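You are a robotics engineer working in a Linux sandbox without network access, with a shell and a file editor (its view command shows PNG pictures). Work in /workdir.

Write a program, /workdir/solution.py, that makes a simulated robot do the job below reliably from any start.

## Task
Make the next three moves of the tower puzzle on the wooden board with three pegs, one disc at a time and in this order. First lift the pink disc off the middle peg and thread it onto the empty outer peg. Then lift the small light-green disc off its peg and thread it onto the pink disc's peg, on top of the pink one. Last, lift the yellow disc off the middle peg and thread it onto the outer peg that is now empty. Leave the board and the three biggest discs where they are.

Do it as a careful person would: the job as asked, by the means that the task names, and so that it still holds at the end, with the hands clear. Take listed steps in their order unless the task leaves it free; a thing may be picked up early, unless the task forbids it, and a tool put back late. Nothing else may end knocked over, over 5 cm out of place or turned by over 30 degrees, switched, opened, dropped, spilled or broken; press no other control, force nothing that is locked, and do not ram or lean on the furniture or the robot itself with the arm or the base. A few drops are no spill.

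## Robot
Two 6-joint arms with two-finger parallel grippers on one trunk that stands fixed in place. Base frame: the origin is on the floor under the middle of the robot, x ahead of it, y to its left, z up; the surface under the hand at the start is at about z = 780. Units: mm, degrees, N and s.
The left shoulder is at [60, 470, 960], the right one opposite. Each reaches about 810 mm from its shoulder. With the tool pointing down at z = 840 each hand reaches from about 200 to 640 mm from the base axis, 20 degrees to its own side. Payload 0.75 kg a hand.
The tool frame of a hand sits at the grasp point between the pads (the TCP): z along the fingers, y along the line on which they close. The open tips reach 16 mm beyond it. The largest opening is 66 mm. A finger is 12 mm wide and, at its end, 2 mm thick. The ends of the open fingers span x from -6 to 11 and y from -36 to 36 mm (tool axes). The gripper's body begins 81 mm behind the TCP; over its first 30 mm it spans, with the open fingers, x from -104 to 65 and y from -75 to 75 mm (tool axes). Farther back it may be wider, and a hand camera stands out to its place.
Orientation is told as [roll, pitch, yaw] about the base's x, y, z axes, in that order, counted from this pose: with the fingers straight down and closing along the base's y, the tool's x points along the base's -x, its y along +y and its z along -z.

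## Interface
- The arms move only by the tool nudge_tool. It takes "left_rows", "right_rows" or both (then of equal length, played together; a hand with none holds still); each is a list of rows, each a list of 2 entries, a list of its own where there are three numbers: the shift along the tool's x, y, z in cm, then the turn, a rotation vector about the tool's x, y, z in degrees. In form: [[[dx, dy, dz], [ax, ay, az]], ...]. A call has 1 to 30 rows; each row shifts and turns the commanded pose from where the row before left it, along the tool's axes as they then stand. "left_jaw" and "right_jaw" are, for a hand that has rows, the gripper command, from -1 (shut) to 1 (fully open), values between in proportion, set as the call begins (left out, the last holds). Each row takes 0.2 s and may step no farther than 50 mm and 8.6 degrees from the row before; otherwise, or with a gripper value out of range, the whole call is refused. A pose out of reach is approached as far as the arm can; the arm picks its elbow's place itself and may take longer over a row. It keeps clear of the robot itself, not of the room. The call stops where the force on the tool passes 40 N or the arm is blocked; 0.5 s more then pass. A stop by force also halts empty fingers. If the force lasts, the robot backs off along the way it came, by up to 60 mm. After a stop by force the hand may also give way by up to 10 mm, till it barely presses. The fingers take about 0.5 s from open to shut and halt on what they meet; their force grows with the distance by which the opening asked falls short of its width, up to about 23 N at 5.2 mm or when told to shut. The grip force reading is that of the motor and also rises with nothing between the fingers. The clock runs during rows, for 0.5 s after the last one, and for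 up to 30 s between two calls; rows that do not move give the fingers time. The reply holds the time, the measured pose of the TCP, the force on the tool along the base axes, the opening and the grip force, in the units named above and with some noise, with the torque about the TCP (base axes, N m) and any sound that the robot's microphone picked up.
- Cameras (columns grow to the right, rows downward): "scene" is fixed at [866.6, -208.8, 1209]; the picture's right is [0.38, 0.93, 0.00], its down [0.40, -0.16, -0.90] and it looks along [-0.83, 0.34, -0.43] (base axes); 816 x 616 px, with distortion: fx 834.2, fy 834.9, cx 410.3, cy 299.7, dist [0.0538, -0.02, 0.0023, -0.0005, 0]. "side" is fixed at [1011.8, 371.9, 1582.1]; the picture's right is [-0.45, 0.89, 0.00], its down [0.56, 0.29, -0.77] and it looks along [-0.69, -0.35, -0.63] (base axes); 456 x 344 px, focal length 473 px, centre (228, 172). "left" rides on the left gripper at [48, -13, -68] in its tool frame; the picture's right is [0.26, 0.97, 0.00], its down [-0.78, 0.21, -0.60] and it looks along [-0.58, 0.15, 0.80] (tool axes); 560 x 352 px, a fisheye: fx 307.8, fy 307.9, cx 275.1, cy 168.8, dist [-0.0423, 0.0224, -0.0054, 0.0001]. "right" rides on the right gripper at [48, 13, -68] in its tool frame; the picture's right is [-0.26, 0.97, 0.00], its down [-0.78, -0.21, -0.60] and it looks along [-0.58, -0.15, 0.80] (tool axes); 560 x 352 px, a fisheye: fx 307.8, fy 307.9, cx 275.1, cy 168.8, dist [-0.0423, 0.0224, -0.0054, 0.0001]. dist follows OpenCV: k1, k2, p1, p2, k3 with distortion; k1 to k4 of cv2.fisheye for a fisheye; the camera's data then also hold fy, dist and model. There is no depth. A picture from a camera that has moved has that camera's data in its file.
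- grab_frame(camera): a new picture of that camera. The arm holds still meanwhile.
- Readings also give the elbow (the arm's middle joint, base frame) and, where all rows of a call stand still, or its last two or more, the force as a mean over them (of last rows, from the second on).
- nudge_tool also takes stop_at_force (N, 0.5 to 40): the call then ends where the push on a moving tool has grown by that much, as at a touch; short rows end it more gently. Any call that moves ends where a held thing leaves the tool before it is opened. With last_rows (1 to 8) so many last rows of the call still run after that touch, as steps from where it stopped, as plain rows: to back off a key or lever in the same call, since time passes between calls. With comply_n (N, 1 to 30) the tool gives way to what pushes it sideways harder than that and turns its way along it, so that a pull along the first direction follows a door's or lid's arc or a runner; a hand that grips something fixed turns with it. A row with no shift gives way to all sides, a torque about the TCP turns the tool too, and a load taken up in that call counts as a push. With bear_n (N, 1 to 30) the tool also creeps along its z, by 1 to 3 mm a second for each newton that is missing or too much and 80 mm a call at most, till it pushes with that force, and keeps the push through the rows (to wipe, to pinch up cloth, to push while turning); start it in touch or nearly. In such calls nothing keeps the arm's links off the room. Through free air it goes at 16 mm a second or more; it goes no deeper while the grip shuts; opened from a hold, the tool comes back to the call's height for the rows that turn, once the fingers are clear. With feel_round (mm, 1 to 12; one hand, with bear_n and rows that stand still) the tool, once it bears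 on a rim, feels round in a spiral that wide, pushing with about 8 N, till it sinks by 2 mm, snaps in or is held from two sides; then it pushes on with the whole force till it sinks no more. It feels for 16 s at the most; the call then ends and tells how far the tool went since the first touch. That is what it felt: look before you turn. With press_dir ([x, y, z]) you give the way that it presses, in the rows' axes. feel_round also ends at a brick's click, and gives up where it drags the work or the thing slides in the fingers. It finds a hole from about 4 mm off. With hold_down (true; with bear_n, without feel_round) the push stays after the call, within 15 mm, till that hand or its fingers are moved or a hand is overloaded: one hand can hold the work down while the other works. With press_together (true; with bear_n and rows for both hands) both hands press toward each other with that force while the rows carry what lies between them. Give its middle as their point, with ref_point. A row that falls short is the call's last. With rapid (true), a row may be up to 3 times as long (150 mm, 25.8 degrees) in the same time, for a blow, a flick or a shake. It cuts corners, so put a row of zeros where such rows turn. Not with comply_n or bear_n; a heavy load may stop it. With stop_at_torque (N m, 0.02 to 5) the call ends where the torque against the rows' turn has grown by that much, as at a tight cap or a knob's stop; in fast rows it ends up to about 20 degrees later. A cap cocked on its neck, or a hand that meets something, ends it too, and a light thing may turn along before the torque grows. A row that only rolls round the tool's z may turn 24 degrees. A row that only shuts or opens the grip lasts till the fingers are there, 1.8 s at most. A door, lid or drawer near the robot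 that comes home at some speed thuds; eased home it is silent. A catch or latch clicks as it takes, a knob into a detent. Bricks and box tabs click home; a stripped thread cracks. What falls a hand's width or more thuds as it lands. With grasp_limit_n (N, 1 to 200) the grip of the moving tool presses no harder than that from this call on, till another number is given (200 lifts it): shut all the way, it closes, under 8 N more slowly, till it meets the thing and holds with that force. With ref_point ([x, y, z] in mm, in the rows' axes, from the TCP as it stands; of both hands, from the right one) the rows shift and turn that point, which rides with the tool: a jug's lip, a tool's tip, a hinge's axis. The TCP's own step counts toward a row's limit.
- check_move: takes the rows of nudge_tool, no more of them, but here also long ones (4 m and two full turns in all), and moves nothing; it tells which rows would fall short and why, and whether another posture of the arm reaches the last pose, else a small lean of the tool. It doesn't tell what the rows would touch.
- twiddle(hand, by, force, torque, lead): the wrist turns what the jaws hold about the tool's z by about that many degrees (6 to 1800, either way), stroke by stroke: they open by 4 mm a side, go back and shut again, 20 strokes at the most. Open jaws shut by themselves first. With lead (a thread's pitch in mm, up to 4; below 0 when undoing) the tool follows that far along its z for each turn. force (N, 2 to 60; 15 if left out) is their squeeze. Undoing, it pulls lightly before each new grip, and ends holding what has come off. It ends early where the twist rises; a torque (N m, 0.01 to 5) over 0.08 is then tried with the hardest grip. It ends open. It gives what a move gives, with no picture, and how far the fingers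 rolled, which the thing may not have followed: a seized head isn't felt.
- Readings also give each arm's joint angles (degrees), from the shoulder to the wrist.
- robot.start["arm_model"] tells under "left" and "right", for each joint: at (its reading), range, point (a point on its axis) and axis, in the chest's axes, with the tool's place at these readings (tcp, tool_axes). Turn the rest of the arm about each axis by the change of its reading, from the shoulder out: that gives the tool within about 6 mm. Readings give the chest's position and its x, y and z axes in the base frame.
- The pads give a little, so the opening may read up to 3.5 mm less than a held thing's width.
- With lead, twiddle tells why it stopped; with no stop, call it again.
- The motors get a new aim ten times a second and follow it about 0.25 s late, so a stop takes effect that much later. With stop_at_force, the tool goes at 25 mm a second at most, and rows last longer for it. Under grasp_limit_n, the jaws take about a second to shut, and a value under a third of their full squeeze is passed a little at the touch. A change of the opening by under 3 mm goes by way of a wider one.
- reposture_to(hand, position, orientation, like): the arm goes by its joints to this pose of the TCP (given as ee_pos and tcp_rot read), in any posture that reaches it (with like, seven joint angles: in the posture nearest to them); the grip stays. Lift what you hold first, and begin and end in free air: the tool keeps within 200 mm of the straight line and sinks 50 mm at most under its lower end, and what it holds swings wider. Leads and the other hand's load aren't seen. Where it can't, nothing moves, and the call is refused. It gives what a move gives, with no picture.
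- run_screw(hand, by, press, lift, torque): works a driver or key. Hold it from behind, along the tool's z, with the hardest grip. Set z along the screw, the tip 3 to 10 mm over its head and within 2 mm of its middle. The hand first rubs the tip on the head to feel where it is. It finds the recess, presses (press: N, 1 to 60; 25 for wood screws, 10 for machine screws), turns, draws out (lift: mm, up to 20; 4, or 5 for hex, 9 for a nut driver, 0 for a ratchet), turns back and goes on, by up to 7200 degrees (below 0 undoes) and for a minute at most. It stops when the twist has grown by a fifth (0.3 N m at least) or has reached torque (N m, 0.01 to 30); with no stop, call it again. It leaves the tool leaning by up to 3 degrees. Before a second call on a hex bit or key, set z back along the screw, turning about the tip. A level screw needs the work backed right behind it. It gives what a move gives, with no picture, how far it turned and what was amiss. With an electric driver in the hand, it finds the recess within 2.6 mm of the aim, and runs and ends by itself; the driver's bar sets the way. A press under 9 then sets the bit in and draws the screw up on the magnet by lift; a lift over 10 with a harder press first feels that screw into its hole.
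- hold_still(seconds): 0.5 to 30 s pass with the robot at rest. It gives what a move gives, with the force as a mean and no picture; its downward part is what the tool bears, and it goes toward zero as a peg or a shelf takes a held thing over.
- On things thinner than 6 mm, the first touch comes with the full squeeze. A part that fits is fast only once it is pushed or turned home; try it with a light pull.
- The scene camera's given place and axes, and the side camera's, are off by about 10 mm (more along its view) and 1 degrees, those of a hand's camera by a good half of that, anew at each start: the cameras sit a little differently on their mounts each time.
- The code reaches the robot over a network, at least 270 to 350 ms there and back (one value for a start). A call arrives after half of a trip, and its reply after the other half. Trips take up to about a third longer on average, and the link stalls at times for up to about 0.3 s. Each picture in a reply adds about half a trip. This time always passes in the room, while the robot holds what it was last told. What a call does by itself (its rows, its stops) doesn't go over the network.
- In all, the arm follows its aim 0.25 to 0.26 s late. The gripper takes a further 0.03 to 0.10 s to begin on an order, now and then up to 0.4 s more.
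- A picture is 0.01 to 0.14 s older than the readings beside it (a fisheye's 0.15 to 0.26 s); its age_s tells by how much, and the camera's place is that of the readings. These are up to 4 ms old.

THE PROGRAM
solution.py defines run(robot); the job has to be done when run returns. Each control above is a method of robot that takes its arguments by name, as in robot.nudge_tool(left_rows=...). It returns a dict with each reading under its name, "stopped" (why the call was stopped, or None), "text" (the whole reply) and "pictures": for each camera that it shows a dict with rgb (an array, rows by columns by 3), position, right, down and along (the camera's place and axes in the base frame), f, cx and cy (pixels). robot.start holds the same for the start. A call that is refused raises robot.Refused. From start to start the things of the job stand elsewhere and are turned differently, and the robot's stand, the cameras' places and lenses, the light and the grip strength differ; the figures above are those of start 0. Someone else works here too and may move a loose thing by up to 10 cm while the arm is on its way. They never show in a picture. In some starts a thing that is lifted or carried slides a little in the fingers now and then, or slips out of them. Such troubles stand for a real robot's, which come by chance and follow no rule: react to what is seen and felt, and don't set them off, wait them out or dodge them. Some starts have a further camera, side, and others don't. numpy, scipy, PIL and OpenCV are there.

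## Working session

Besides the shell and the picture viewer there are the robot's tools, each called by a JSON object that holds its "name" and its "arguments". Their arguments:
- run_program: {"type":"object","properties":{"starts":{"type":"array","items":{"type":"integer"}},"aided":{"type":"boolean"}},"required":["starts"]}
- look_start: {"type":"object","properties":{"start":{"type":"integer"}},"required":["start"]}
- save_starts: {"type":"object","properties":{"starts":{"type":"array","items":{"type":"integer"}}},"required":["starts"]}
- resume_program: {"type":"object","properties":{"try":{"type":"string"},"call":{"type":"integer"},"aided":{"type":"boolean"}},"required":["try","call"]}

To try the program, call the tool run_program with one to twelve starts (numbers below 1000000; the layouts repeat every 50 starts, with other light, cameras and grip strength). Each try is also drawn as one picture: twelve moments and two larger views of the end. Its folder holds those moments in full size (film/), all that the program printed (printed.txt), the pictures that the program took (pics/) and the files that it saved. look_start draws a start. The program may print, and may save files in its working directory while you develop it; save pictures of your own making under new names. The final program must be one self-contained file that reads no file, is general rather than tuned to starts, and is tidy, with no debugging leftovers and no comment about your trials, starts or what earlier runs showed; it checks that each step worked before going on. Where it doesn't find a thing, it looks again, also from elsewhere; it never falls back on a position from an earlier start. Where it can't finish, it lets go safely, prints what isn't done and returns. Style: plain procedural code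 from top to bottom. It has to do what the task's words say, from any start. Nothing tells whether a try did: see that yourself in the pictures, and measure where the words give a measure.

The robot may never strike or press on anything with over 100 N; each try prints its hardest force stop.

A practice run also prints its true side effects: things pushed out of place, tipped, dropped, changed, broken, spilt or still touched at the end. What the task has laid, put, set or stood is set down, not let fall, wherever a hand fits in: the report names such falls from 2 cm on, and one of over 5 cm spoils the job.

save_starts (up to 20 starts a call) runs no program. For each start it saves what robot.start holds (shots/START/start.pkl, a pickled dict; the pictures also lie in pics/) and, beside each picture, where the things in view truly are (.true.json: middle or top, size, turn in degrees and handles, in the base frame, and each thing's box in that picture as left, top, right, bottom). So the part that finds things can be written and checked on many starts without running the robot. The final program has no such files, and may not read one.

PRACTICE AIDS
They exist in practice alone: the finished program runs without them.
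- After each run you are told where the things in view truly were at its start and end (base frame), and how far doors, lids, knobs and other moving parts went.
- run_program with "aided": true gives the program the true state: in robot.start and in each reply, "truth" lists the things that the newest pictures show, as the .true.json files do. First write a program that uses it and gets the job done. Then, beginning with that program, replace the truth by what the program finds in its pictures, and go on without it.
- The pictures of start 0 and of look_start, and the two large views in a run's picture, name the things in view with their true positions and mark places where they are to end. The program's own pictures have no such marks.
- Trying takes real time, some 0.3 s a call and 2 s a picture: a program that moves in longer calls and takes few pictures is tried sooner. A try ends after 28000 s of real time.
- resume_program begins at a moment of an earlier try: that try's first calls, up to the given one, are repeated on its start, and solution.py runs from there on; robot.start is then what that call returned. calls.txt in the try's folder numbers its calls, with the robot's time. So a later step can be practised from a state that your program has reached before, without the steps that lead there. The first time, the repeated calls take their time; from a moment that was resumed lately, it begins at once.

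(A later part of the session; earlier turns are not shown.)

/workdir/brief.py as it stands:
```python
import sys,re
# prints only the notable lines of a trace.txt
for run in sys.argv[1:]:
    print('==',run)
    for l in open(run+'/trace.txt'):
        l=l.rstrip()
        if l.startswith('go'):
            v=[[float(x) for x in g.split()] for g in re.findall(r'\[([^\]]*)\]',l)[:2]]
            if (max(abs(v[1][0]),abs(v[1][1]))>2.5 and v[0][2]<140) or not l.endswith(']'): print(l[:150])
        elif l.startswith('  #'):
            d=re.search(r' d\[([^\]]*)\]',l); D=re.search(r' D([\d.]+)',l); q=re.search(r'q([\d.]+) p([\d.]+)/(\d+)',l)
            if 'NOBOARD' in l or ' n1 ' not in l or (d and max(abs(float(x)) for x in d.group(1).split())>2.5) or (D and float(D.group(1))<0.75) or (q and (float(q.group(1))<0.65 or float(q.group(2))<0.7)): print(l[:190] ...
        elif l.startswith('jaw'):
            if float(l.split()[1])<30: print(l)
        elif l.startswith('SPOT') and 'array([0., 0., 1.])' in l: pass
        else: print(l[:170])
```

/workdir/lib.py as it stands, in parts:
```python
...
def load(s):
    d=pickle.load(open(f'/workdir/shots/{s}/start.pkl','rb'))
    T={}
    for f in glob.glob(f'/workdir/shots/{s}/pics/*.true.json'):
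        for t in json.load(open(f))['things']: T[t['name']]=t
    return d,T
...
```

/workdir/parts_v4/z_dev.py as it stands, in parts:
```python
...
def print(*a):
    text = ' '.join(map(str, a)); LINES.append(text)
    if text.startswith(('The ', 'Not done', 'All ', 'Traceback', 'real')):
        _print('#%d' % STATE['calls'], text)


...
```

{"name": "run_program", "arguments": {"starts": [3,7,10,14,21,2,60,64], "aided": true}}

```text
start 3: the program ran to its end; ended at 244 s after 165 calls; force stops 0; side effects: none; picture: runs/016_start3/film.png
truly, at the start (base frame, mm): pink disc middle [258.0, 75.0, 861.0], turned -22.0 degrees; left peg top [261.0, 143.0, 792.0], turned -92.0 degrees; small green disc middle [255.0, 7.0, 800.0], turned -90.0 degrees; yellow disc middle [258.0, 75.0, 846.0], turned -39.0 degrees; right peg top [255.0, 7.0, 792.0], turned -92.0 degrees; large green disc middle [258.0, 75.0, 831.0], turned -56.0 degrees; orange disc middle [258.0, 75.0, 815.0], turned -73.0 degrees; blue disc middle [258.0, 74.0, 800.0], turned -90.0 degrees; wooden peg board middle [258.0, 75.0, 852.0], turned -92.0 degrees; terminal cover middle [553.0, 317.0, 816.0], turned to -0.0 degrees (shut 0.0, open 85.0); red stop button middle [580.0, 423.0, 869.0], slid to 0.0 (shut 0.0, open 4.0); power unit middle [623.0, 364.0, 818.0], turned -90.0 degrees; black capacitor middle [685.0, 408.0, 863.0], turned -90.0 degrees; small grey parts bag middle [642.0, 511.0, 786.0]; servo plug middle [660.0, 532.0, 821.0], turned -8.0 degrees
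truly, at the end (base frame, mm): pink disc middle [262.0, 145.0, 800.0], turned -53.0 degrees; left peg top [262.0, 144.0, 792.0], turned -93.0 degrees; small green disc middle [262.0, 143.0, 815.0], turned -124.0 degrees; yellow disc middle [257.0, 8.0, 800.0], turned -20.0 degrees; right peg top [256.0, 8.0, 792.0], turned -93.0 degrees; red stop button middle [580.0, 423.0, 869.0], slid to 0.0 (shut 0.0, open 4.0); terminal cover middle [553.0, 317.0, 816.0], turned to -0.0 degrees (shut 0.0, open 85.0); power unit middle [623.0, 364.0, 818.0], turned -90.0 degrees; black capacitor middle [685.0, 408.0, 863.0], turned -90.0 degrees; large green disc middle [259.0, 76.0, 831.0], turned -56.0 degrees; orange disc middle [260.0, 76.0, 815.0], turned -73.0 degrees; blue disc middle [259.0, 76.0, 800.0], turned -90.0 degrees; wooden peg board middle [259.0, 76.0, 852.0], turned -93.0 degrees
truly, parts that move: terminal cover turns from 0 (shut) to 85 (open) degrees: -0 at the start, -0 to -0 on the way, -0 at the end; red stop button slides from 0 (shut) to 4 (open) mm: 0 at the start, 0 to 0 on the way, 0 at the end
#163 All three moves are made.
#165 real time 426

start 7: the program ran to its end; ended at 238 s after 164 calls; force stops 0; side effects: none; picture: runs/016_start7/film.png
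truly, at the start (base frame, mm): pink disc middle [421.0, -40.0, 861.0], turned -22.0 degrees; left peg top [424.0, 28.0, 792.0], turned -92.0 degrees; small green disc middle [418.0, -108.0, 800.0], turned -90.0 degrees; yellow disc middle [422.0, -40.0, 846.0], turned -39.0 degrees; right peg top [418.0, -108.0, 792.0], turned -92.0 degrees; large green disc middle [421.0, -40.0, 831.0], turned -56.0 degrees; orange disc middle [421.0, -40.0, 815.0], turned -73.0 degrees; blue disc middle [421.0, -41.0, 800.0], turned -90.0 degrees; wooden peg board middle [421.0, -40.0, 852.0], turned -92.0 degrees; terminal cover middle [553.0, 167.0, 816.0], turned to -0.0 degrees (shut 0.0, open 85.0); red stop button middle [580.0, 273.0, 869.0], slid to 0.0 (shut 0.0, open 4.0); power unit middle [623.0, 214.0, 818.0], turned -90.0 degrees; mains cord middle [673.0, -171.0, 783.0]; black capacitor middle [685.0, 258.0, 863.0], turned -90.0 degrees; small grey parts bag middle [642.0, 361.0, 786.0]
truly, at the end (base frame, mm): pink disc middle [424.0, 27.0, 800.0], turned -28.0 degrees; left peg top [423.0, 28.0, 792.0], turned -92.0 degrees; small green disc middle [423.0, 28.0, 815.0], turned -110.0 degrees; yellow disc middle [418.0, -109.0, 800.0], turned -25.0 degrees; right peg top [418.0, -109.0, 792.0], turned -92.0 degrees; red stop button middle [580.0, 273.0, 869.0], slid to 0.0 (shut 0.0, open 4.0); servo plug middle [660.0, 382.0, 821.0], turned -8.0 degrees; servo drive middle [667.0, 431.0, 819.0], turned -98.0 degrees; terminal cover middle [553.0, 167.0, 816.0], turned to -0.0 degrees (shut 0.0, open 85.0); small grey parts bag middle [642.0, 361.0, 786.0]; black capacitor middle [685.0, 258.0, 863.0], turned -90.0 degrees
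truly, parts that move: terminal cover turns from 0 (shut) to 85 (open) degrees: -0 at the start, -0 to -0 on the way, -0 at the end; red stop button slides from 0 (shut) to 4 (open) mm: 0 at the start, 0 to 0 on the way, 0 at the end
#162 All three moves are made.
#164 real time 418

start 10: the program ran to its end; ended at 236 s after 165 calls; force stops 0; side effects: none; picture: runs/016_start10/film.png
truly, at the start (base frame, mm): pink disc middle [289.0, 25.0, 861.0], turned -22.0 degrees; left peg top [292.0, 93.0, 792.0], turned -92.0 degrees; small green disc middle [286.0, -43.0, 800.0], turned -90.0 degrees; yellow disc middle [290.0, 25.0, 846.0], turned -39.0 degrees; right peg top [286.0, -43.0, 792.0], turned -92.0 degrees; large green disc middle [289.0, 25.0, 831.0], turned -56.0 degrees; orange disc middle [289.0, 25.0, 815.0], turned -73.0 degrees; blue disc middle [289.0, 24.0, 800.0], turned -90.0 degrees; wooden peg board middle [289.0, 25.0, 852.0], turned -92.0 degrees; terminal cover middle [553.0, 267.0, 816.0], turned to -0.0 degrees (shut 0.0, open 85.0); red stop button middle [580.0, 373.0, 869.0], slid to 0.0 (shut 0.0, open 4.0); mains cord middle [673.0, -71.0, 783.0]
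truly, at the end (base frame, mm): pink disc middle [290.0, 90.0, 800.0], turned -40.0 degrees; left peg top [289.0, 92.0, 792.0], turned -91.0 degrees; small green disc middle [288.0, 91.0, 815.0], turned -119.0 degrees; yellow disc middle [286.0, -44.0, 800.0], turned -19.0 degrees; right peg top [286.0, -45.0, 792.0], turned -91.0 degrees; red stop button middle [580.0, 373.0, 869.0], slid to 0.0 (shut 0.0, open 4.0); terminal cover middle [553.0, 267.0, 816.0], turned to -0.0 degrees (shut 0.0, open 85.0); black capacitor middle [685.0, 358.0, 863.0], turned -90.0 degrees; power unit middle [623.0, 314.0, 818.0], turned -90.0 degrees; servo drive middle [667.0, 531.0, 819.0], turned -98.0 degrees
truly, parts that move: terminal cover turns from 0 (shut) to 85 (open) degrees: -0 at the start, -0 to -0 on the way, -0 at the end; red stop button slides from 0 (shut) to 4 (open) mm: 0 at the start, 0 to 0 on the way, 0 at the end
#163 All three moves are made.
#165 real time 416

start 14: the program ran to its end; ended at 229 s after 163 calls; force stops 0; side effects: none; picture: runs/016_start14/film.png
truly, at the start (base frame, mm): pink disc middle [309.0, 75.0, 861.0], turned -22.0 degrees; left peg top [312.0, 143.0, 792.0], turned -92.0 degrees; small green disc middle [306.0, 7.0, 800.0], turned -90.0 degrees; yellow disc middle [310.0, 74.0, 846.0], turned -39.0 degrees; right peg top [306.0, 7.0, 792.0], turned -92.0 degrees; large green disc middle [309.0, 75.0, 831.0], turned -56.0 degrees; orange disc middle [310.0, 75.0, 815.0], turned -73.0 degrees; blue disc middle [309.0, 74.0, 800.0], turned -90.0 degrees; wooden peg board middle [309.0, 75.0, 852.0], turned -92.0 degrees; terminal cover middle [553.0, 317.0, 816.0], turned to -0.0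 degrees (shut 0.0, open 85.0); mains cord middle [673.0, -21.0, 783.0]; red stop button middle [581.0, 423.0, 869.0], slid to 0.0 (shut 0.0, open 4.0)
truly, at the end (base frame, mm): pink disc middle [311.0, 141.0, 800.0], turned -40.0 degrees; left peg top [310.0, 142.0, 792.0], turned -92.0 degrees; small green disc middle [309.0, 142.0, 815.0], turned -116.0 degrees; yellow disc middle [306.0, 6.0, 800.0], turned -9.0 degrees; right peg top [306.0, 6.0, 792.0], turned -92.0 degrees; red stop button middle [581.0, 423.0, 869.0], slid to 0.0 (shut 0.0, open 4.0); terminal cover middle [553.0, 317.0, 816.0], turned to -0.0 degrees (shut 0.0, open 85.0); black capacitor middle [685.0, 408.0, 863.0], turned -90.0 degrees; power unit middle [623.0, 364.0, 818.0], turned -90.0 degrees; large green disc middle [307.0, 73.0, 831.0], turned -56.0 degrees; orange disc middle [308.0, 74.0, 815.0], turned -73.0 degrees; blue disc middle [308.0, 73.0, 800.0], turned -90.0 degrees; servo drive middle [667.0, 581.0, 819.0], turned -98.0 degrees; wooden peg board middle [308.0, 74.0, 852.0], turned -92.0 degrees
truly, parts that move: terminal cover turns from 0 (shut) to 85 (open) degrees: -0 at the start, -0 to -0 on the way, -0 at the end; red stop button slides from 0 (shut) to 4 (open) mm: 0 at the start, 0 to 0 on the way, 0 at the end
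#161 All three moves are made.
#163 real time 401

start 21: the program ran to its end; ended at 229 s after 161 calls; force stops 0; side effects: none; picture: runs/016_start21/film.png
truly, at the start (base frame, mm): pink disc middle [421.0, -131.0, 861.0], turned -22.0 degrees; left peg top [424.0, -63.0, 792.0], turned -92.0 degrees; small green disc middle [418.0, -199.0, 800.0], turned -90.0 degrees; yellow disc middle [421.0, -132.0, 846.0], turned -39.0 degrees; right peg top [418.0, -199.0, 792.0], turned -92.0 degrees; large green disc middle [421.0, -131.0, 831.0], turned -56.0 degrees; orange disc middle [421.0, -131.0, 815.0], turned -73.0 degrees; blue disc middle [421.0, -132.0, 800.0], turned -90.0 degrees; wooden peg board middle [421.0, -131.0, 852.0], turned -92.0 degrees; terminal cover middle [553.0, 217.0, 816.0], turned to -0.0 degrees (shut 0.0, open 85.0); mains cord middle [673.0, -121.0, 783.0]; red stop button middle [580.0, 323.0, 869.0], slid to 0.0 (shut 0.0, open 4.0); power unit middle [623.0, 264.0, 818.0], turned -90.0 degrees
truly, at the end (base frame, mm): pink disc middle [426.0, -64.0, 800.0], turned -52.0 degrees; left peg top [425.0, -64.0, 792.0], turned -93.0 degrees; small green disc middle [425.0, -65.0, 815.0], turned -118.0 degrees; yellow disc middle [419.0, -200.0, 800.0], turned -25.0 degrees; right peg top [417.0, -200.0, 792.0], turned -93.0 degrees; red stop button middle [580.0, 323.0, 869.0], slid to 0.0 (shut 0.0, open 4.0); large green disc middle [420.0, -132.0, 831.0], turned -57.0 degrees; orange disc middle [421.0, -131.0, 815.0], turned -74.0 degrees; terminal cover middle [553.0, 217.0, 816.0], turned to -0.0 degrees (shut 0.0, open 85.0); blue disc middle [421.0, -133.0, 800.0], turned -91.0 degrees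; wooden peg board middle [421.0, -132.0, 852.0], turned -93.0 degrees; small grey parts bag middle [642.0, 411.0, 786.0]; servo drive middle [667.0, 481.0, 819.0], turned -98.0 degrees; black capacitor middle [685.0, 308.0, 863.0], turned -90.0 degrees; power unit middle [623.0, 264.0, 818.0], turned -90.0 degrees
truly, parts that move: terminal cover turns from 0 (shut) to 85 (open) degrees: -0 at the start, -0 to -0 on the way, -0 at the end; red stop button slides from 0 (shut) to 4 (open) mm: 0 at the start, 0 to 0 on the way, 0 at the end
#159 All three moves are made.
#161 real time 409

start 2: the program ran to its end; ended at 248 s after 166 calls; force stops 0; side effects: none; picture: runs/016_start2/film.png
truly, at the start (base frame, mm): pink disc middle [471.0, -115.0, 861.0], turned -22.0 degrees; left peg top [474.0, -47.0, 792.0], turned -92.0 degrees; small green disc middle [468.0, -183.0, 800.0], turned -90.0 degrees; yellow disc middle [472.0, -115.0, 846.0], turned -39.0 degrees; right peg top [468.0, -183.0, 792.0], turned -92.0 degrees; large green disc middle [471.0, -115.0, 831.0], turned -56.0 degrees; orange disc middle [471.0, -115.0, 815.0], turned -73.0 degrees; blue disc middle [471.0, -116.0, 800.0], turned -90.0 degrees; wooden peg board middle [471.0, -115.0, 852.0], turned -92.0 degrees; terminal cover middle [603.0, 217.0, 816.0], turned to -0.0 degrees (shut 0.0, open 85.0); red stop button middle [630.0, 323.0, 869.0], slid to 0.0 (shut 0.0, open 4.0); mains cord middle [723.0, -121.0, 783.0]; power unit middle [673.0, 264.0, 818.0], turned -90.0 degrees
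truly, at the end (base frame, mm): pink disc middle [474.0, -50.0, 800.0], turned -40.0 degrees; left peg top [474.0, -51.0, 792.0], turned -92.0 degrees; small green disc middle [473.0, -52.0, 815.0], turned -116.0 degrees; yellow disc middle [469.0, -189.0, 800.0], turned -25.0 degrees; right peg top [469.0, -187.0, 792.0], turned -92.0 degrees; red stop button middle [630.0, 323.0, 869.0], slid to 0.0 (shut 0.0, open 4.0); large green disc middle [471.0, -120.0, 831.0], turned -56.0 degrees; orange disc middle [472.0, -119.0, 815.0], turned -73.0 degrees; blue disc middle [471.0, -119.0, 800.0], turned -90.0 degrees; wooden peg board middle [471.0, -119.0, 852.0], turned -92.0 degrees; terminal cover middle [603.0, 217.0, 816.0], turned to -0.0 degrees (shut 0.0, open 85.0)
truly, parts that move: terminal cover turns from 0 (shut) to 85 (open) degrees: -0 at the start, -0 to -0 on the way, -0 at the end; red stop button slides from 0 (shut) to 4 (open) mm: 0 at the start, 0 to 0 on the way, 0 at the end
#164 All three moves are made.
#166 real time 434

start 60: the program ran to its end; ended at 240 s after 166 calls; force stops 0; side effects: none; picture: runs/016_start60/film.png
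truly, at the start (base frame, mm): pink disc middle [289.0, 25.0, 861.0], turned -22.0 degrees; left peg top [292.0, 93.0, 792.0], turned -92.0 degrees; small green disc middle [286.0, -43.0, 800.0], turned -90.0 degrees; yellow disc middle [290.0, 24.0, 846.0], turned -39.0 degrees; right peg top [286.0, -43.0, 792.0], turned -92.0 degrees; large green disc middle [289.0, 25.0, 831.0], turned -56.0 degrees; orange disc middle [290.0, 25.0, 815.0], turned -73.0 degrees; blue disc middle [289.0, 24.0, 800.0], turned -90.0 degrees; wooden peg board middle [289.0, 25.0, 852.0], turned -92.0 degrees; terminal cover middle [553.0, 267.0, 816.0], turned to -0.0 degrees (shut 0.0, open 85.0); red stop button middle [580.0, 373.0, 869.0], slid to 0.0 (shut 0.0, open 4.0); mains cord middle [673.0, -71.0, 783.0]; power unit middle [623.0, 314.0, 818.0], turned -90.0 degrees
truly, at the end (base frame, mm): pink disc middle [292.0, 94.0, 800.0], turned -39.0 degrees; left peg top [292.0, 95.0, 792.0], turned -93.0 degrees; small green disc middle [292.0, 97.0, 815.0], turned -122.0 degrees; yellow disc middle [285.0, -42.0, 800.0], turned -30.0 degrees; right peg top [286.0, -41.0, 792.0], turned -93.0 degrees; red stop button middle [580.0, 373.0, 869.0], slid to 0.0 (shut 0.0, open 4.0); terminal cover middle [553.0, 267.0, 816.0], turned to -0.0 degrees (shut 0.0, open 85.0); black capacitor middle [685.0, 358.0, 863.0], turned -90.0 degrees; power unit middle [623.0, 314.0, 818.0], turned -90.0 degrees; servo drive middle [667.0, 531.0, 819.0], turned -98.0 degrees
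truly, parts that move: terminal cover turns from 0 (shut) to 85 (open) degrees: -0 at the start, -0 to -0 on the way, -0 at the end; red stop button slides from 0 (shut) to 4 (open) mm: 0 at the start, 0 to 0 on the way, 0 at the end
#164 All three moves are made.
#166 real time 446

start 64: the program ran to its end; ended at 247 s after 172 calls; force stops 0; side effects: none; picture: runs/016_start64/film.png
truly, at the start (base frame, mm): pink disc middle [309.0, 75.0, 861.0], turned -22.0 degrees; left peg top [312.0, 143.0, 792.0], turned -92.0 degrees; small green disc middle [306.0, 7.0, 800.0], turned -90.0 degrees; yellow disc middle [310.0, 75.0, 846.0], turned -39.0 degrees; right peg top [306.0, 7.0, 792.0], turned -92.0 degrees; large green disc middle [309.0, 75.0, 831.0], turned -56.0 degrees; orange disc middle [309.0, 75.0, 815.0], turned -73.0 degrees; blue disc middle [309.0, 74.0, 800.0], turned -90.0 degrees; wooden peg board middle [309.0, 75.0, 852.0], turned -92.0 degrees; terminal cover middle [553.0, 317.0, 816.0], turned to -0.0 degrees (shut 0.0, open 85.0); red stop button middle [580.0, 423.0, 869.0], slid to 0.0 (shut 0.0, open 4.0); power unit middle [623.0, 364.0, 818.0], turned -90.0 degrees; black capacitor middle [685.0, 408.0, 863.0], turned -90.0 degrees; mains cord middle [673.0, -21.0, 783.0]
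truly, at the end (base frame, mm): pink disc middle [311.0, 143.0, 800.0], turned -32.0 degrees; left peg top [311.0, 142.0, 792.0], turned -92.0 degrees; small green disc middle [312.0, 143.0, 815.0], turned -134.0 degrees; yellow disc middle [307.0, 7.0, 800.0], turned -9.0 degrees; right peg top [306.0, 6.0, 792.0], turned -92.0 degrees; red stop button middle [580.0, 423.0, 869.0], slid to 0.0 (shut 0.0, open 4.0); terminal cover middle [553.0, 317.0, 816.0], turned to -0.0 degrees (shut 0.0, open 85.0); power unit middle [623.0, 364.0, 818.0], turned -90.0 degrees; black capacitor middle [685.0, 408.0, 863.0], turned -90.0 degrees; large green disc middle [308.0, 74.0, 831.0], turned -56.0 degrees; servo plug middle [660.0, 532.0, 821.0], turned -8.0 degrees; small grey parts bag middle [642.0, 511.0, 786.0]; orange disc middle [309.0, 74.0, 815.0], turned -73.0 degrees; blue disc middle [308.0, 73.0, 800.0], turned -90.0 degrees; wooden peg board middle [309.0, 74.0, 852.0], turned -92.0 degrees; servo drive middle [667.0, 581.0, 819.0], turned -98.0 degrees
truly, parts that move: terminal cover turns from 0 (shut) to 85 (open) degrees: -0 at the start, -0 to -0 on the way, -0 at the end; red stop button slides from 0 (shut) to 4 (open) mm: 0 at the start, 0 to 0 on the way, 0 at the end
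#170 All three moves are made.
#172 real time 435
```

```bash
cd /workdir && cat > gripstat.py <<'E'
import pickle,glob,sys,numpy as np
for run in sorted(sum([glob.glob(a) for a in sys.argv[1:]],[])):
    L=pickle.load(open(run+'/log.pkl','rb')); F=[];W={}
    for e in L:
        if e[0]=='nudge_tool':
            for h in ('left','right'):
                if e[2][h+'_gripper_force']>3: F.append(e[2][h+'_gripper_force'])
        if e[0]=='look' and e[1][0].get('held') and 'in_hand' in e[1][0]:
            f=e[1][0]['in_hand']; n=f[:3,2]*-np.sign(f[:3,2]@[1,0,1])
            W.setdefault(e[1][0]['held'],[]).append(np.r_[np.degrees(np.arcsin(n[1])),np.degrees(np.arctan2(n[0],-n[2])),f[:3,3],e[1][1]['opening']])
    print('%-14s F %.0f'%(run[5:],np.median(F)),' | '.join('%s roll %.0f..%.0f dp %.0f x %.1f z %.1f d %.1f w %.1f..%.1f'%(k[0],np.min(v,0)[0],np.max(v,0)[0],np.ptp(v,axis=0)[1],v[1][2],v[1][4],np.ptp(np.array(v)[1:,2:5],axis=0).max(),np.min(v,0)[5],np.max(v,0)[5]) for k,v in W.items()))
E
python3 gripstat.py 'runs/016*'; python3 brief.py runs/016* | grep -v "^PLAN\|^mount\|^room\|^jaw\|^All\|^real" | grep -v " 1[5-9][0-9]\.[0-9]\] d" | cut -c1-170
```

```text
016_start10    F 7 p roll -0..0 dp 1 x 5.0 z 10.0 d 0.4 w 38.0..38.0 | l roll -0..2 dp 2 x 3.9 z 11.7 d 1.1 w 33.4..33.8 | y roll -0..-0 dp 1 x 5.6 z 10.6 d 0.5 w 43.3..43.3
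016_start14    F 8 p roll -0..1 dp 2 x 5.0 z 9.5 d 0.8 w 38.1..38.1 | l roll -1..2 dp 2 x 4.8 z 11.5 d 1.7 w 33.0..33.0 | y roll -0..1 dp 2 x 3.5 z 10.6 d 0.5 w 42.9..42.9
016_start2     F 7 p roll -0..0 dp 1 x 4.1 z 9.3 d 0.4 w 38.4..38.4 | l roll 0..2 dp 3 x 5.0 z 11.1 d 1.0 w 33.1..33.1 | y roll -0..0 dp 1 x 4.6 z 11.7 d 0.2 w 43.0..43.0
016_start21    F 8 p roll -0..0 dp 1 x 4.0 z 9.7 d 0.6 w 38.2..38.6 | l roll -0..2 dp 4 x 4.5 z 11.7 d 1.3 w 33.0..33.2 | y roll 0..0 dp 1 x 4.3 z 10.1 d 0.5 w 42.8..42.8
016_start3     F 7 p roll -0..0 dp 1 x 3.7 z 9.8 d 0.5 w 38.9..38.9 | l roll -0..5 dp 1 x 5.0 z 10.9 d 1.0 w 32.7..33.1 | y roll -1..0 dp 2 x 5.6 z 11.1 d 0.5 w 43.0..43.0
016_start60    F 6 p roll -5..0 dp 3 x 3.6 z 6.5 d 0.8 w 37.6..37.8 | l roll -0..2 dp 6 x 4.8 z 11.3 d 1.6 w 33.2..33.2 | y roll 0..1 dp 1 x 3.7 z 9.1 d 0.9 w 42.4..42.9
016_start64    F 6 p roll -1..-0 dp 2 x 4.9 z 14.0 d 0.7 w 37.8..37.9 | l roll -0..1 dp 3 x 6.7 z 10.5 d 0.8 w 33.9..33.9 | y roll 0..1 dp 1 x 3.1 z 10.3 d 0.5 w 42.8..43.0
016_start7     F 8 p roll -1..-0 dp 1 x 3.3 z 9.4 d 0.4 w 38.0..38.2 | l roll 0..2 dp 3 x 4.6 z 10.6 d 0.7 w 33.0..33.2 | y roll 0..0 dp 1 x 6.0 z 11.0 d 0.4 w 43.0..43.0
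== runs/016_start10
  #54 n1 q0.97 p0.96/136 at[-84.7  -1.7 180. ] d[9.3 4.7 1. ]  P(291,92,800)/0
go [  0. -68.   8.] [ 1.1 -3.2  3.1]
== runs/016_start14
  #10 n1 q0.99 p0.99/141 at[-17.6  -4.4 161. ] d[-4.4 -4.1  3.4]
  #140 n1 q0.94 p1.00/154 at[ -9. -72. 155.] d[ 1.4  4.1 -0.9] D0.96 tilt[-0.5  0.5] hand[ 3.5  0.2 10.4] w42.9  Y(297,2,947)/1
== runs/016_start2
go [  0.    0.  112.5] [ 0.4 -2.6 -1. ]
== runs/016_start21
go [  0.    0.  123.3] [ 1.9 -2.6  0.7]
go [  0. -68. 112.] [ 3.8 -0.2  0.1]
go [  0.  -68.   17.6] [-0.6 -2.9  0.4]
== runs/016_start3
== runs/016_start60
  #139 n1 q0.91 p1.00/144 at[ -8.9 -69.8 152. ] d[ 2.3  2.9 -0.2] D1.00 tilt[0.5 0.5] hand[3.7 0.2 9. ] w42.4  Y(277,-43,943)/1
== runs/016_start64
SPOT light-green None
SPOT light-green None
SPOT light-green None
  #128 n1 q1.00 p1.00/105 at[-15.9  -4.4 161. ] d[-4.2 -4.9  3.7]
  #170 n1 q0.98 p0.98/131 at[-88.5   2.4 183. ] d[ 2.6  4.7 -2.5]  Y(307,7,800)/0 W(309,74,852)/0-92.0
== runs/016_start7
```

```bash
cd /workdir && ls && wc -l parts/*.py
```

```text
an1.py
brief.py
build.py
colstat.pkl
colstat.py
colstat2.py
colstat3.py
colstat4.py
cover.py
dbg
dev.py
evalcol.py
exp1.py
exp2.py
fing.py
gripstat.py
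inhand.py
kin.py
lib.py
mkfault.py
mkref.py
mkresume.py
mont.py
mounts.pkl
moved.py
parts
parts_v1
parts_v2
parts_v3
parts_v4
pics
plantest.py
refit.py
refs.pkl
refs008.pkl
refs009.pkl
rolls.py
runlib.py
runs
shape.py
sheet.py
shots
show.py
solution.py
start0
starttab.json
stress.py
summ.py
t1.py
t2.py
t3.py
   58 parts/a_head.py
   79 parts/b_geom.py
  512 parts/c_vision.py
  305 parts/d_arm.py
  472 parts/e_job.py
  141 parts/z_dev.py
 1567 total
```

```bash
cd /workdir && cat parts/a_head.py parts/b_geom.py
```

```text
"""Three moves of the tower puzzle, guided by the camera on the working hand.

The pegs are longer than the fingers, so the hand works leaning. A model of the puzzle is fitted
to the outlines in each picture; that tells where the fingers and the held disc are in relation
to the pegs, whatever the arm's own readings say. Units are mm and degrees.
"""
import cv2
import numpy as np
from scipy.spatial.transform import Rotation

# The puzzle. Its frame has the origin at the foot of the middle peg, z up and y along the row of
# pegs; the pegs are numbered -1, 0 and 1 along y, and the light-green disc begins on peg -1.
PEG_GAP, PEG_RADIUS, PEG_HEIGHT, PEG_ROUND = 68.0, 5.4, 132.8, 4.7
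BOARD_HALF, BOARD_THICK, BOARD_CORNER = (39.5, 100.2), 12.0, 3.0
DISC_THICK, DISC_ROUND = 15.3, 7.6
DISC_RADIUS = {"blue": 28.8, "orange": 26.7, "green": 24.3, "yellow": 21.9, "pink": 19.6, "light-green": 17.2}
TABLE_Z = 780.0
OVER_PEGS = PEG_HEIGHT + 25.0

# The job: what the pegs bear at first, from the bottom up, and each move's disc and peg.
FIRST_STACKS = {-1: ("light-green",), 0: ("blue", "orange", "green", "yellow", "pink"), 1: ()}
MOVES = (("pink", 1), ("light-green", 1), ("yellow", -1))
ATTEMPTS, RETRIES = 8, 3
LOST_SIGHT, BOARD_MOVED = "the camera has lost sight of it", "the board has been moved"

# In the puzzle's frame: where a lost disc is looked for (the board's picture, the fixed cameras, then
# spots of the table), and where a disc may be laid aside.
SEARCH_SPOTS = (None, "scene", "side", (0, 120), (0, -120), (110, 0), (-110, 0), (0, 0),
                (-110, 220), (-110, -220), (110, 220), (110, -220), (-220, 0), (220, 0))
FREE_SPOTS = ((-85, -60), (-85, 60), (0, -150), (0, 150), (85, -60), (85, 60))

# Colours: middle and half width of the hue, least and greatest saturation.
COLOURS = {"blue": (210, 20, 0.42, 1.1), "orange": (15, 10, 0.58, 1.1), "green": (112, 20, 0.48, 1.1),
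           "yellow": (57, 11, 0.52, 1.1), "pink": (351, 15, 0.38, 1.1), "light-green": (86, 18, 0.30, 0.61),
           "peg": (31, 13, 0.24, 0.60), "board": (20, 35, 0.04, 0.25)}
TIP_WORTH = 3.0

# The hand, in its tool frame. A finger's corners and edges count y outward from its pad.
FINGER = np.array([[-1.1, 0, 16], [8.85, 0, 16], [-1.1, 1.7, 16], [8.85, 1.7, 16],
                   [-23.5, 5.9, -50], [22.4, 5.9, -50], [-23.5, 29.9, -50], [22.4, 29.9, -50]])
FINGER_ROOT = np.array([[x, y, z] for x in (-25, 22) for y, z in ((8, -50), (26, -38), (40, -50), (40, -80), (8, -80))])
FINGER_EDGES = ((0, 1, 0.15, 0.85, 8), (0, 4, 0.03, 1.0, 30), (3, 7, 0.03, 0.7, 24))
HAND_BOXES = (((-25, 37), (-75, 75), (-111, -81)), ((35, 65), (-28, 28), (-105, -75)),
              ((-25, 25), (-30, 30), (-220, -111)), ((-104, -90), (-23, 23), (-135, -95)),
              ((-90, -75), (-23, 23), (-135, -101)), ((-75, -25), (-23, 23), (-135, -109)))
GRIP_POINT = np.array([4.8, 0.0, 10.8])
FULL_OPENING, GRIP_FORCE = 66.0, 8.0
TOOL_DOWN = np.diag([-1.0, 1.0, -1.0])
UP = np.array([0.0, 0.0, 1.0])

# The arm. A joint comes to rest beside its command: by about PLAY_MIDDLE, less or plus PLAY_HALF
# after a forward or a backward move (degrees; both are corrected from the readings as it goes).
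JOINTS = [0, 1, 3, 4, 5, 6]
STILL = [[0, 0, 0], [0, 0, 0]]
PLAY_MIDDLE = np.array([0.0, 0.7, -0.2, -0.15, 0.3, 0.1])
PLAY_HALF = np.array([0.15, 1.2, 0.57, 0.22, 0.21, 0.2])
UPPER_ARM, FOREARM, WRIST_LENGTH, WRIST_REACH = 306.0, 300.0, 200.0, 597.0
PLATFORM_FRONT, PLATFORM_TOP = 172.0, 834.0


# ---------------------------------------------------------------- poses and cameras

def turn(vector):
    """Rotation matrix of a rotation vector in radians."""
    return cv2.Rodrigues(np.asarray(vector, float))[0]


def turn_of(matrix):
    """Rotation vector, in radians, of a rotation matrix."""
    return Rotation.from_matrix(matrix).as_rotvec()


def pose(rotation, position):
    result = np.eye(4)
    result[:3, :3], result[:3, 3] = rotation, position
    return result


def inverse(frame):
    return pose(frame[:3, :3].T, -frame[:3, :3].T @ frame[:3, 3])


def apply(frame, points):
    return np.asarray(points, float) @ frame[:3, :3].T + frame[:3, 3]


def nudged(six):
    """The small motion made of a shift (mm) and a rotation vector (radians)."""
    return pose(turn(six[3:6]), six[:3])


def six_of(frame):
    return np.r_[frame[:3, 3], turn_of(frame[:3, :3])]


def angle_between(first, second):
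    """The angle, in degrees, between two rotations or the rotations of two poses."""
    return np.degrees(np.linalg.norm(turn_of(first[:3, :3].T @ second[:3, :3])))


def unit(vectors):
    return vectors / (np.linalg.norm(vectors, axis=-1, keepdims=True) + 1e-12)


def camera_pose(picture):
    """The camera's stated pose in the base frame (x right, y down, z along the view)."""
    u, _, v = np.linalg.svd(np.array([picture["right"], picture["down"], picture["along"]], float).T)
    return pose(u @ v, picture["position"])


def project(picture, points):
    """Pixels of points that are given in the camera's frame."""
    k = picture.get("dist", np.zeros(5))
    x, y, z = points[..., 0], points[..., 1], points[..., 2]
    if picture.get("model") == "fisheye":
        r = np.hypot(x, y) + 1e-9
        t = np.minimum(np.arctan2(r, z), 1.5)
        t2 = t * t
        scale = t * (1 + t2 * (k[0] + t2 * (k[1] + t2 * (k[2] + t2 * k[3])))) / r
        a, b = x * scale, y * scale
    else:
        z = np.maximum(z, 0.8 * np.hypot(x, y) + 1e-9)
        x, y = x / z, y / z
        r2 = x * x + y * y
        scale = 1 + r2 * (k[0] + r2 * (k[1] + r2 * k[4]))
        a = x * scale + 2 * k[2] * x * y + k[3] * (r2 + 2 * x * x)
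        b = y * scale + k[2] * (r2 + 2 * y * y) + 2 * k[3] * x * y
    return np.stack([picture["f"] * a + picture["cx"], picture.get("fy", picture["f"]) * b + picture["cy"]], -1)


def pixel_ray(picture, pixel):
    """Unit direction, in the camera's frame, that a pixel looks along."""
    slope = np.zeros(2)
    for _ in range(25):
        miss = (np.asarray(pixel) - project(picture, np.r_[slope, 1.0])) / picture["f"]
        slope += miss * (1 + 0.5 * slope @ slope if picture.get("model") == "fisheye" else 1)
    return unit(np.r_[slope, 1.0])
```

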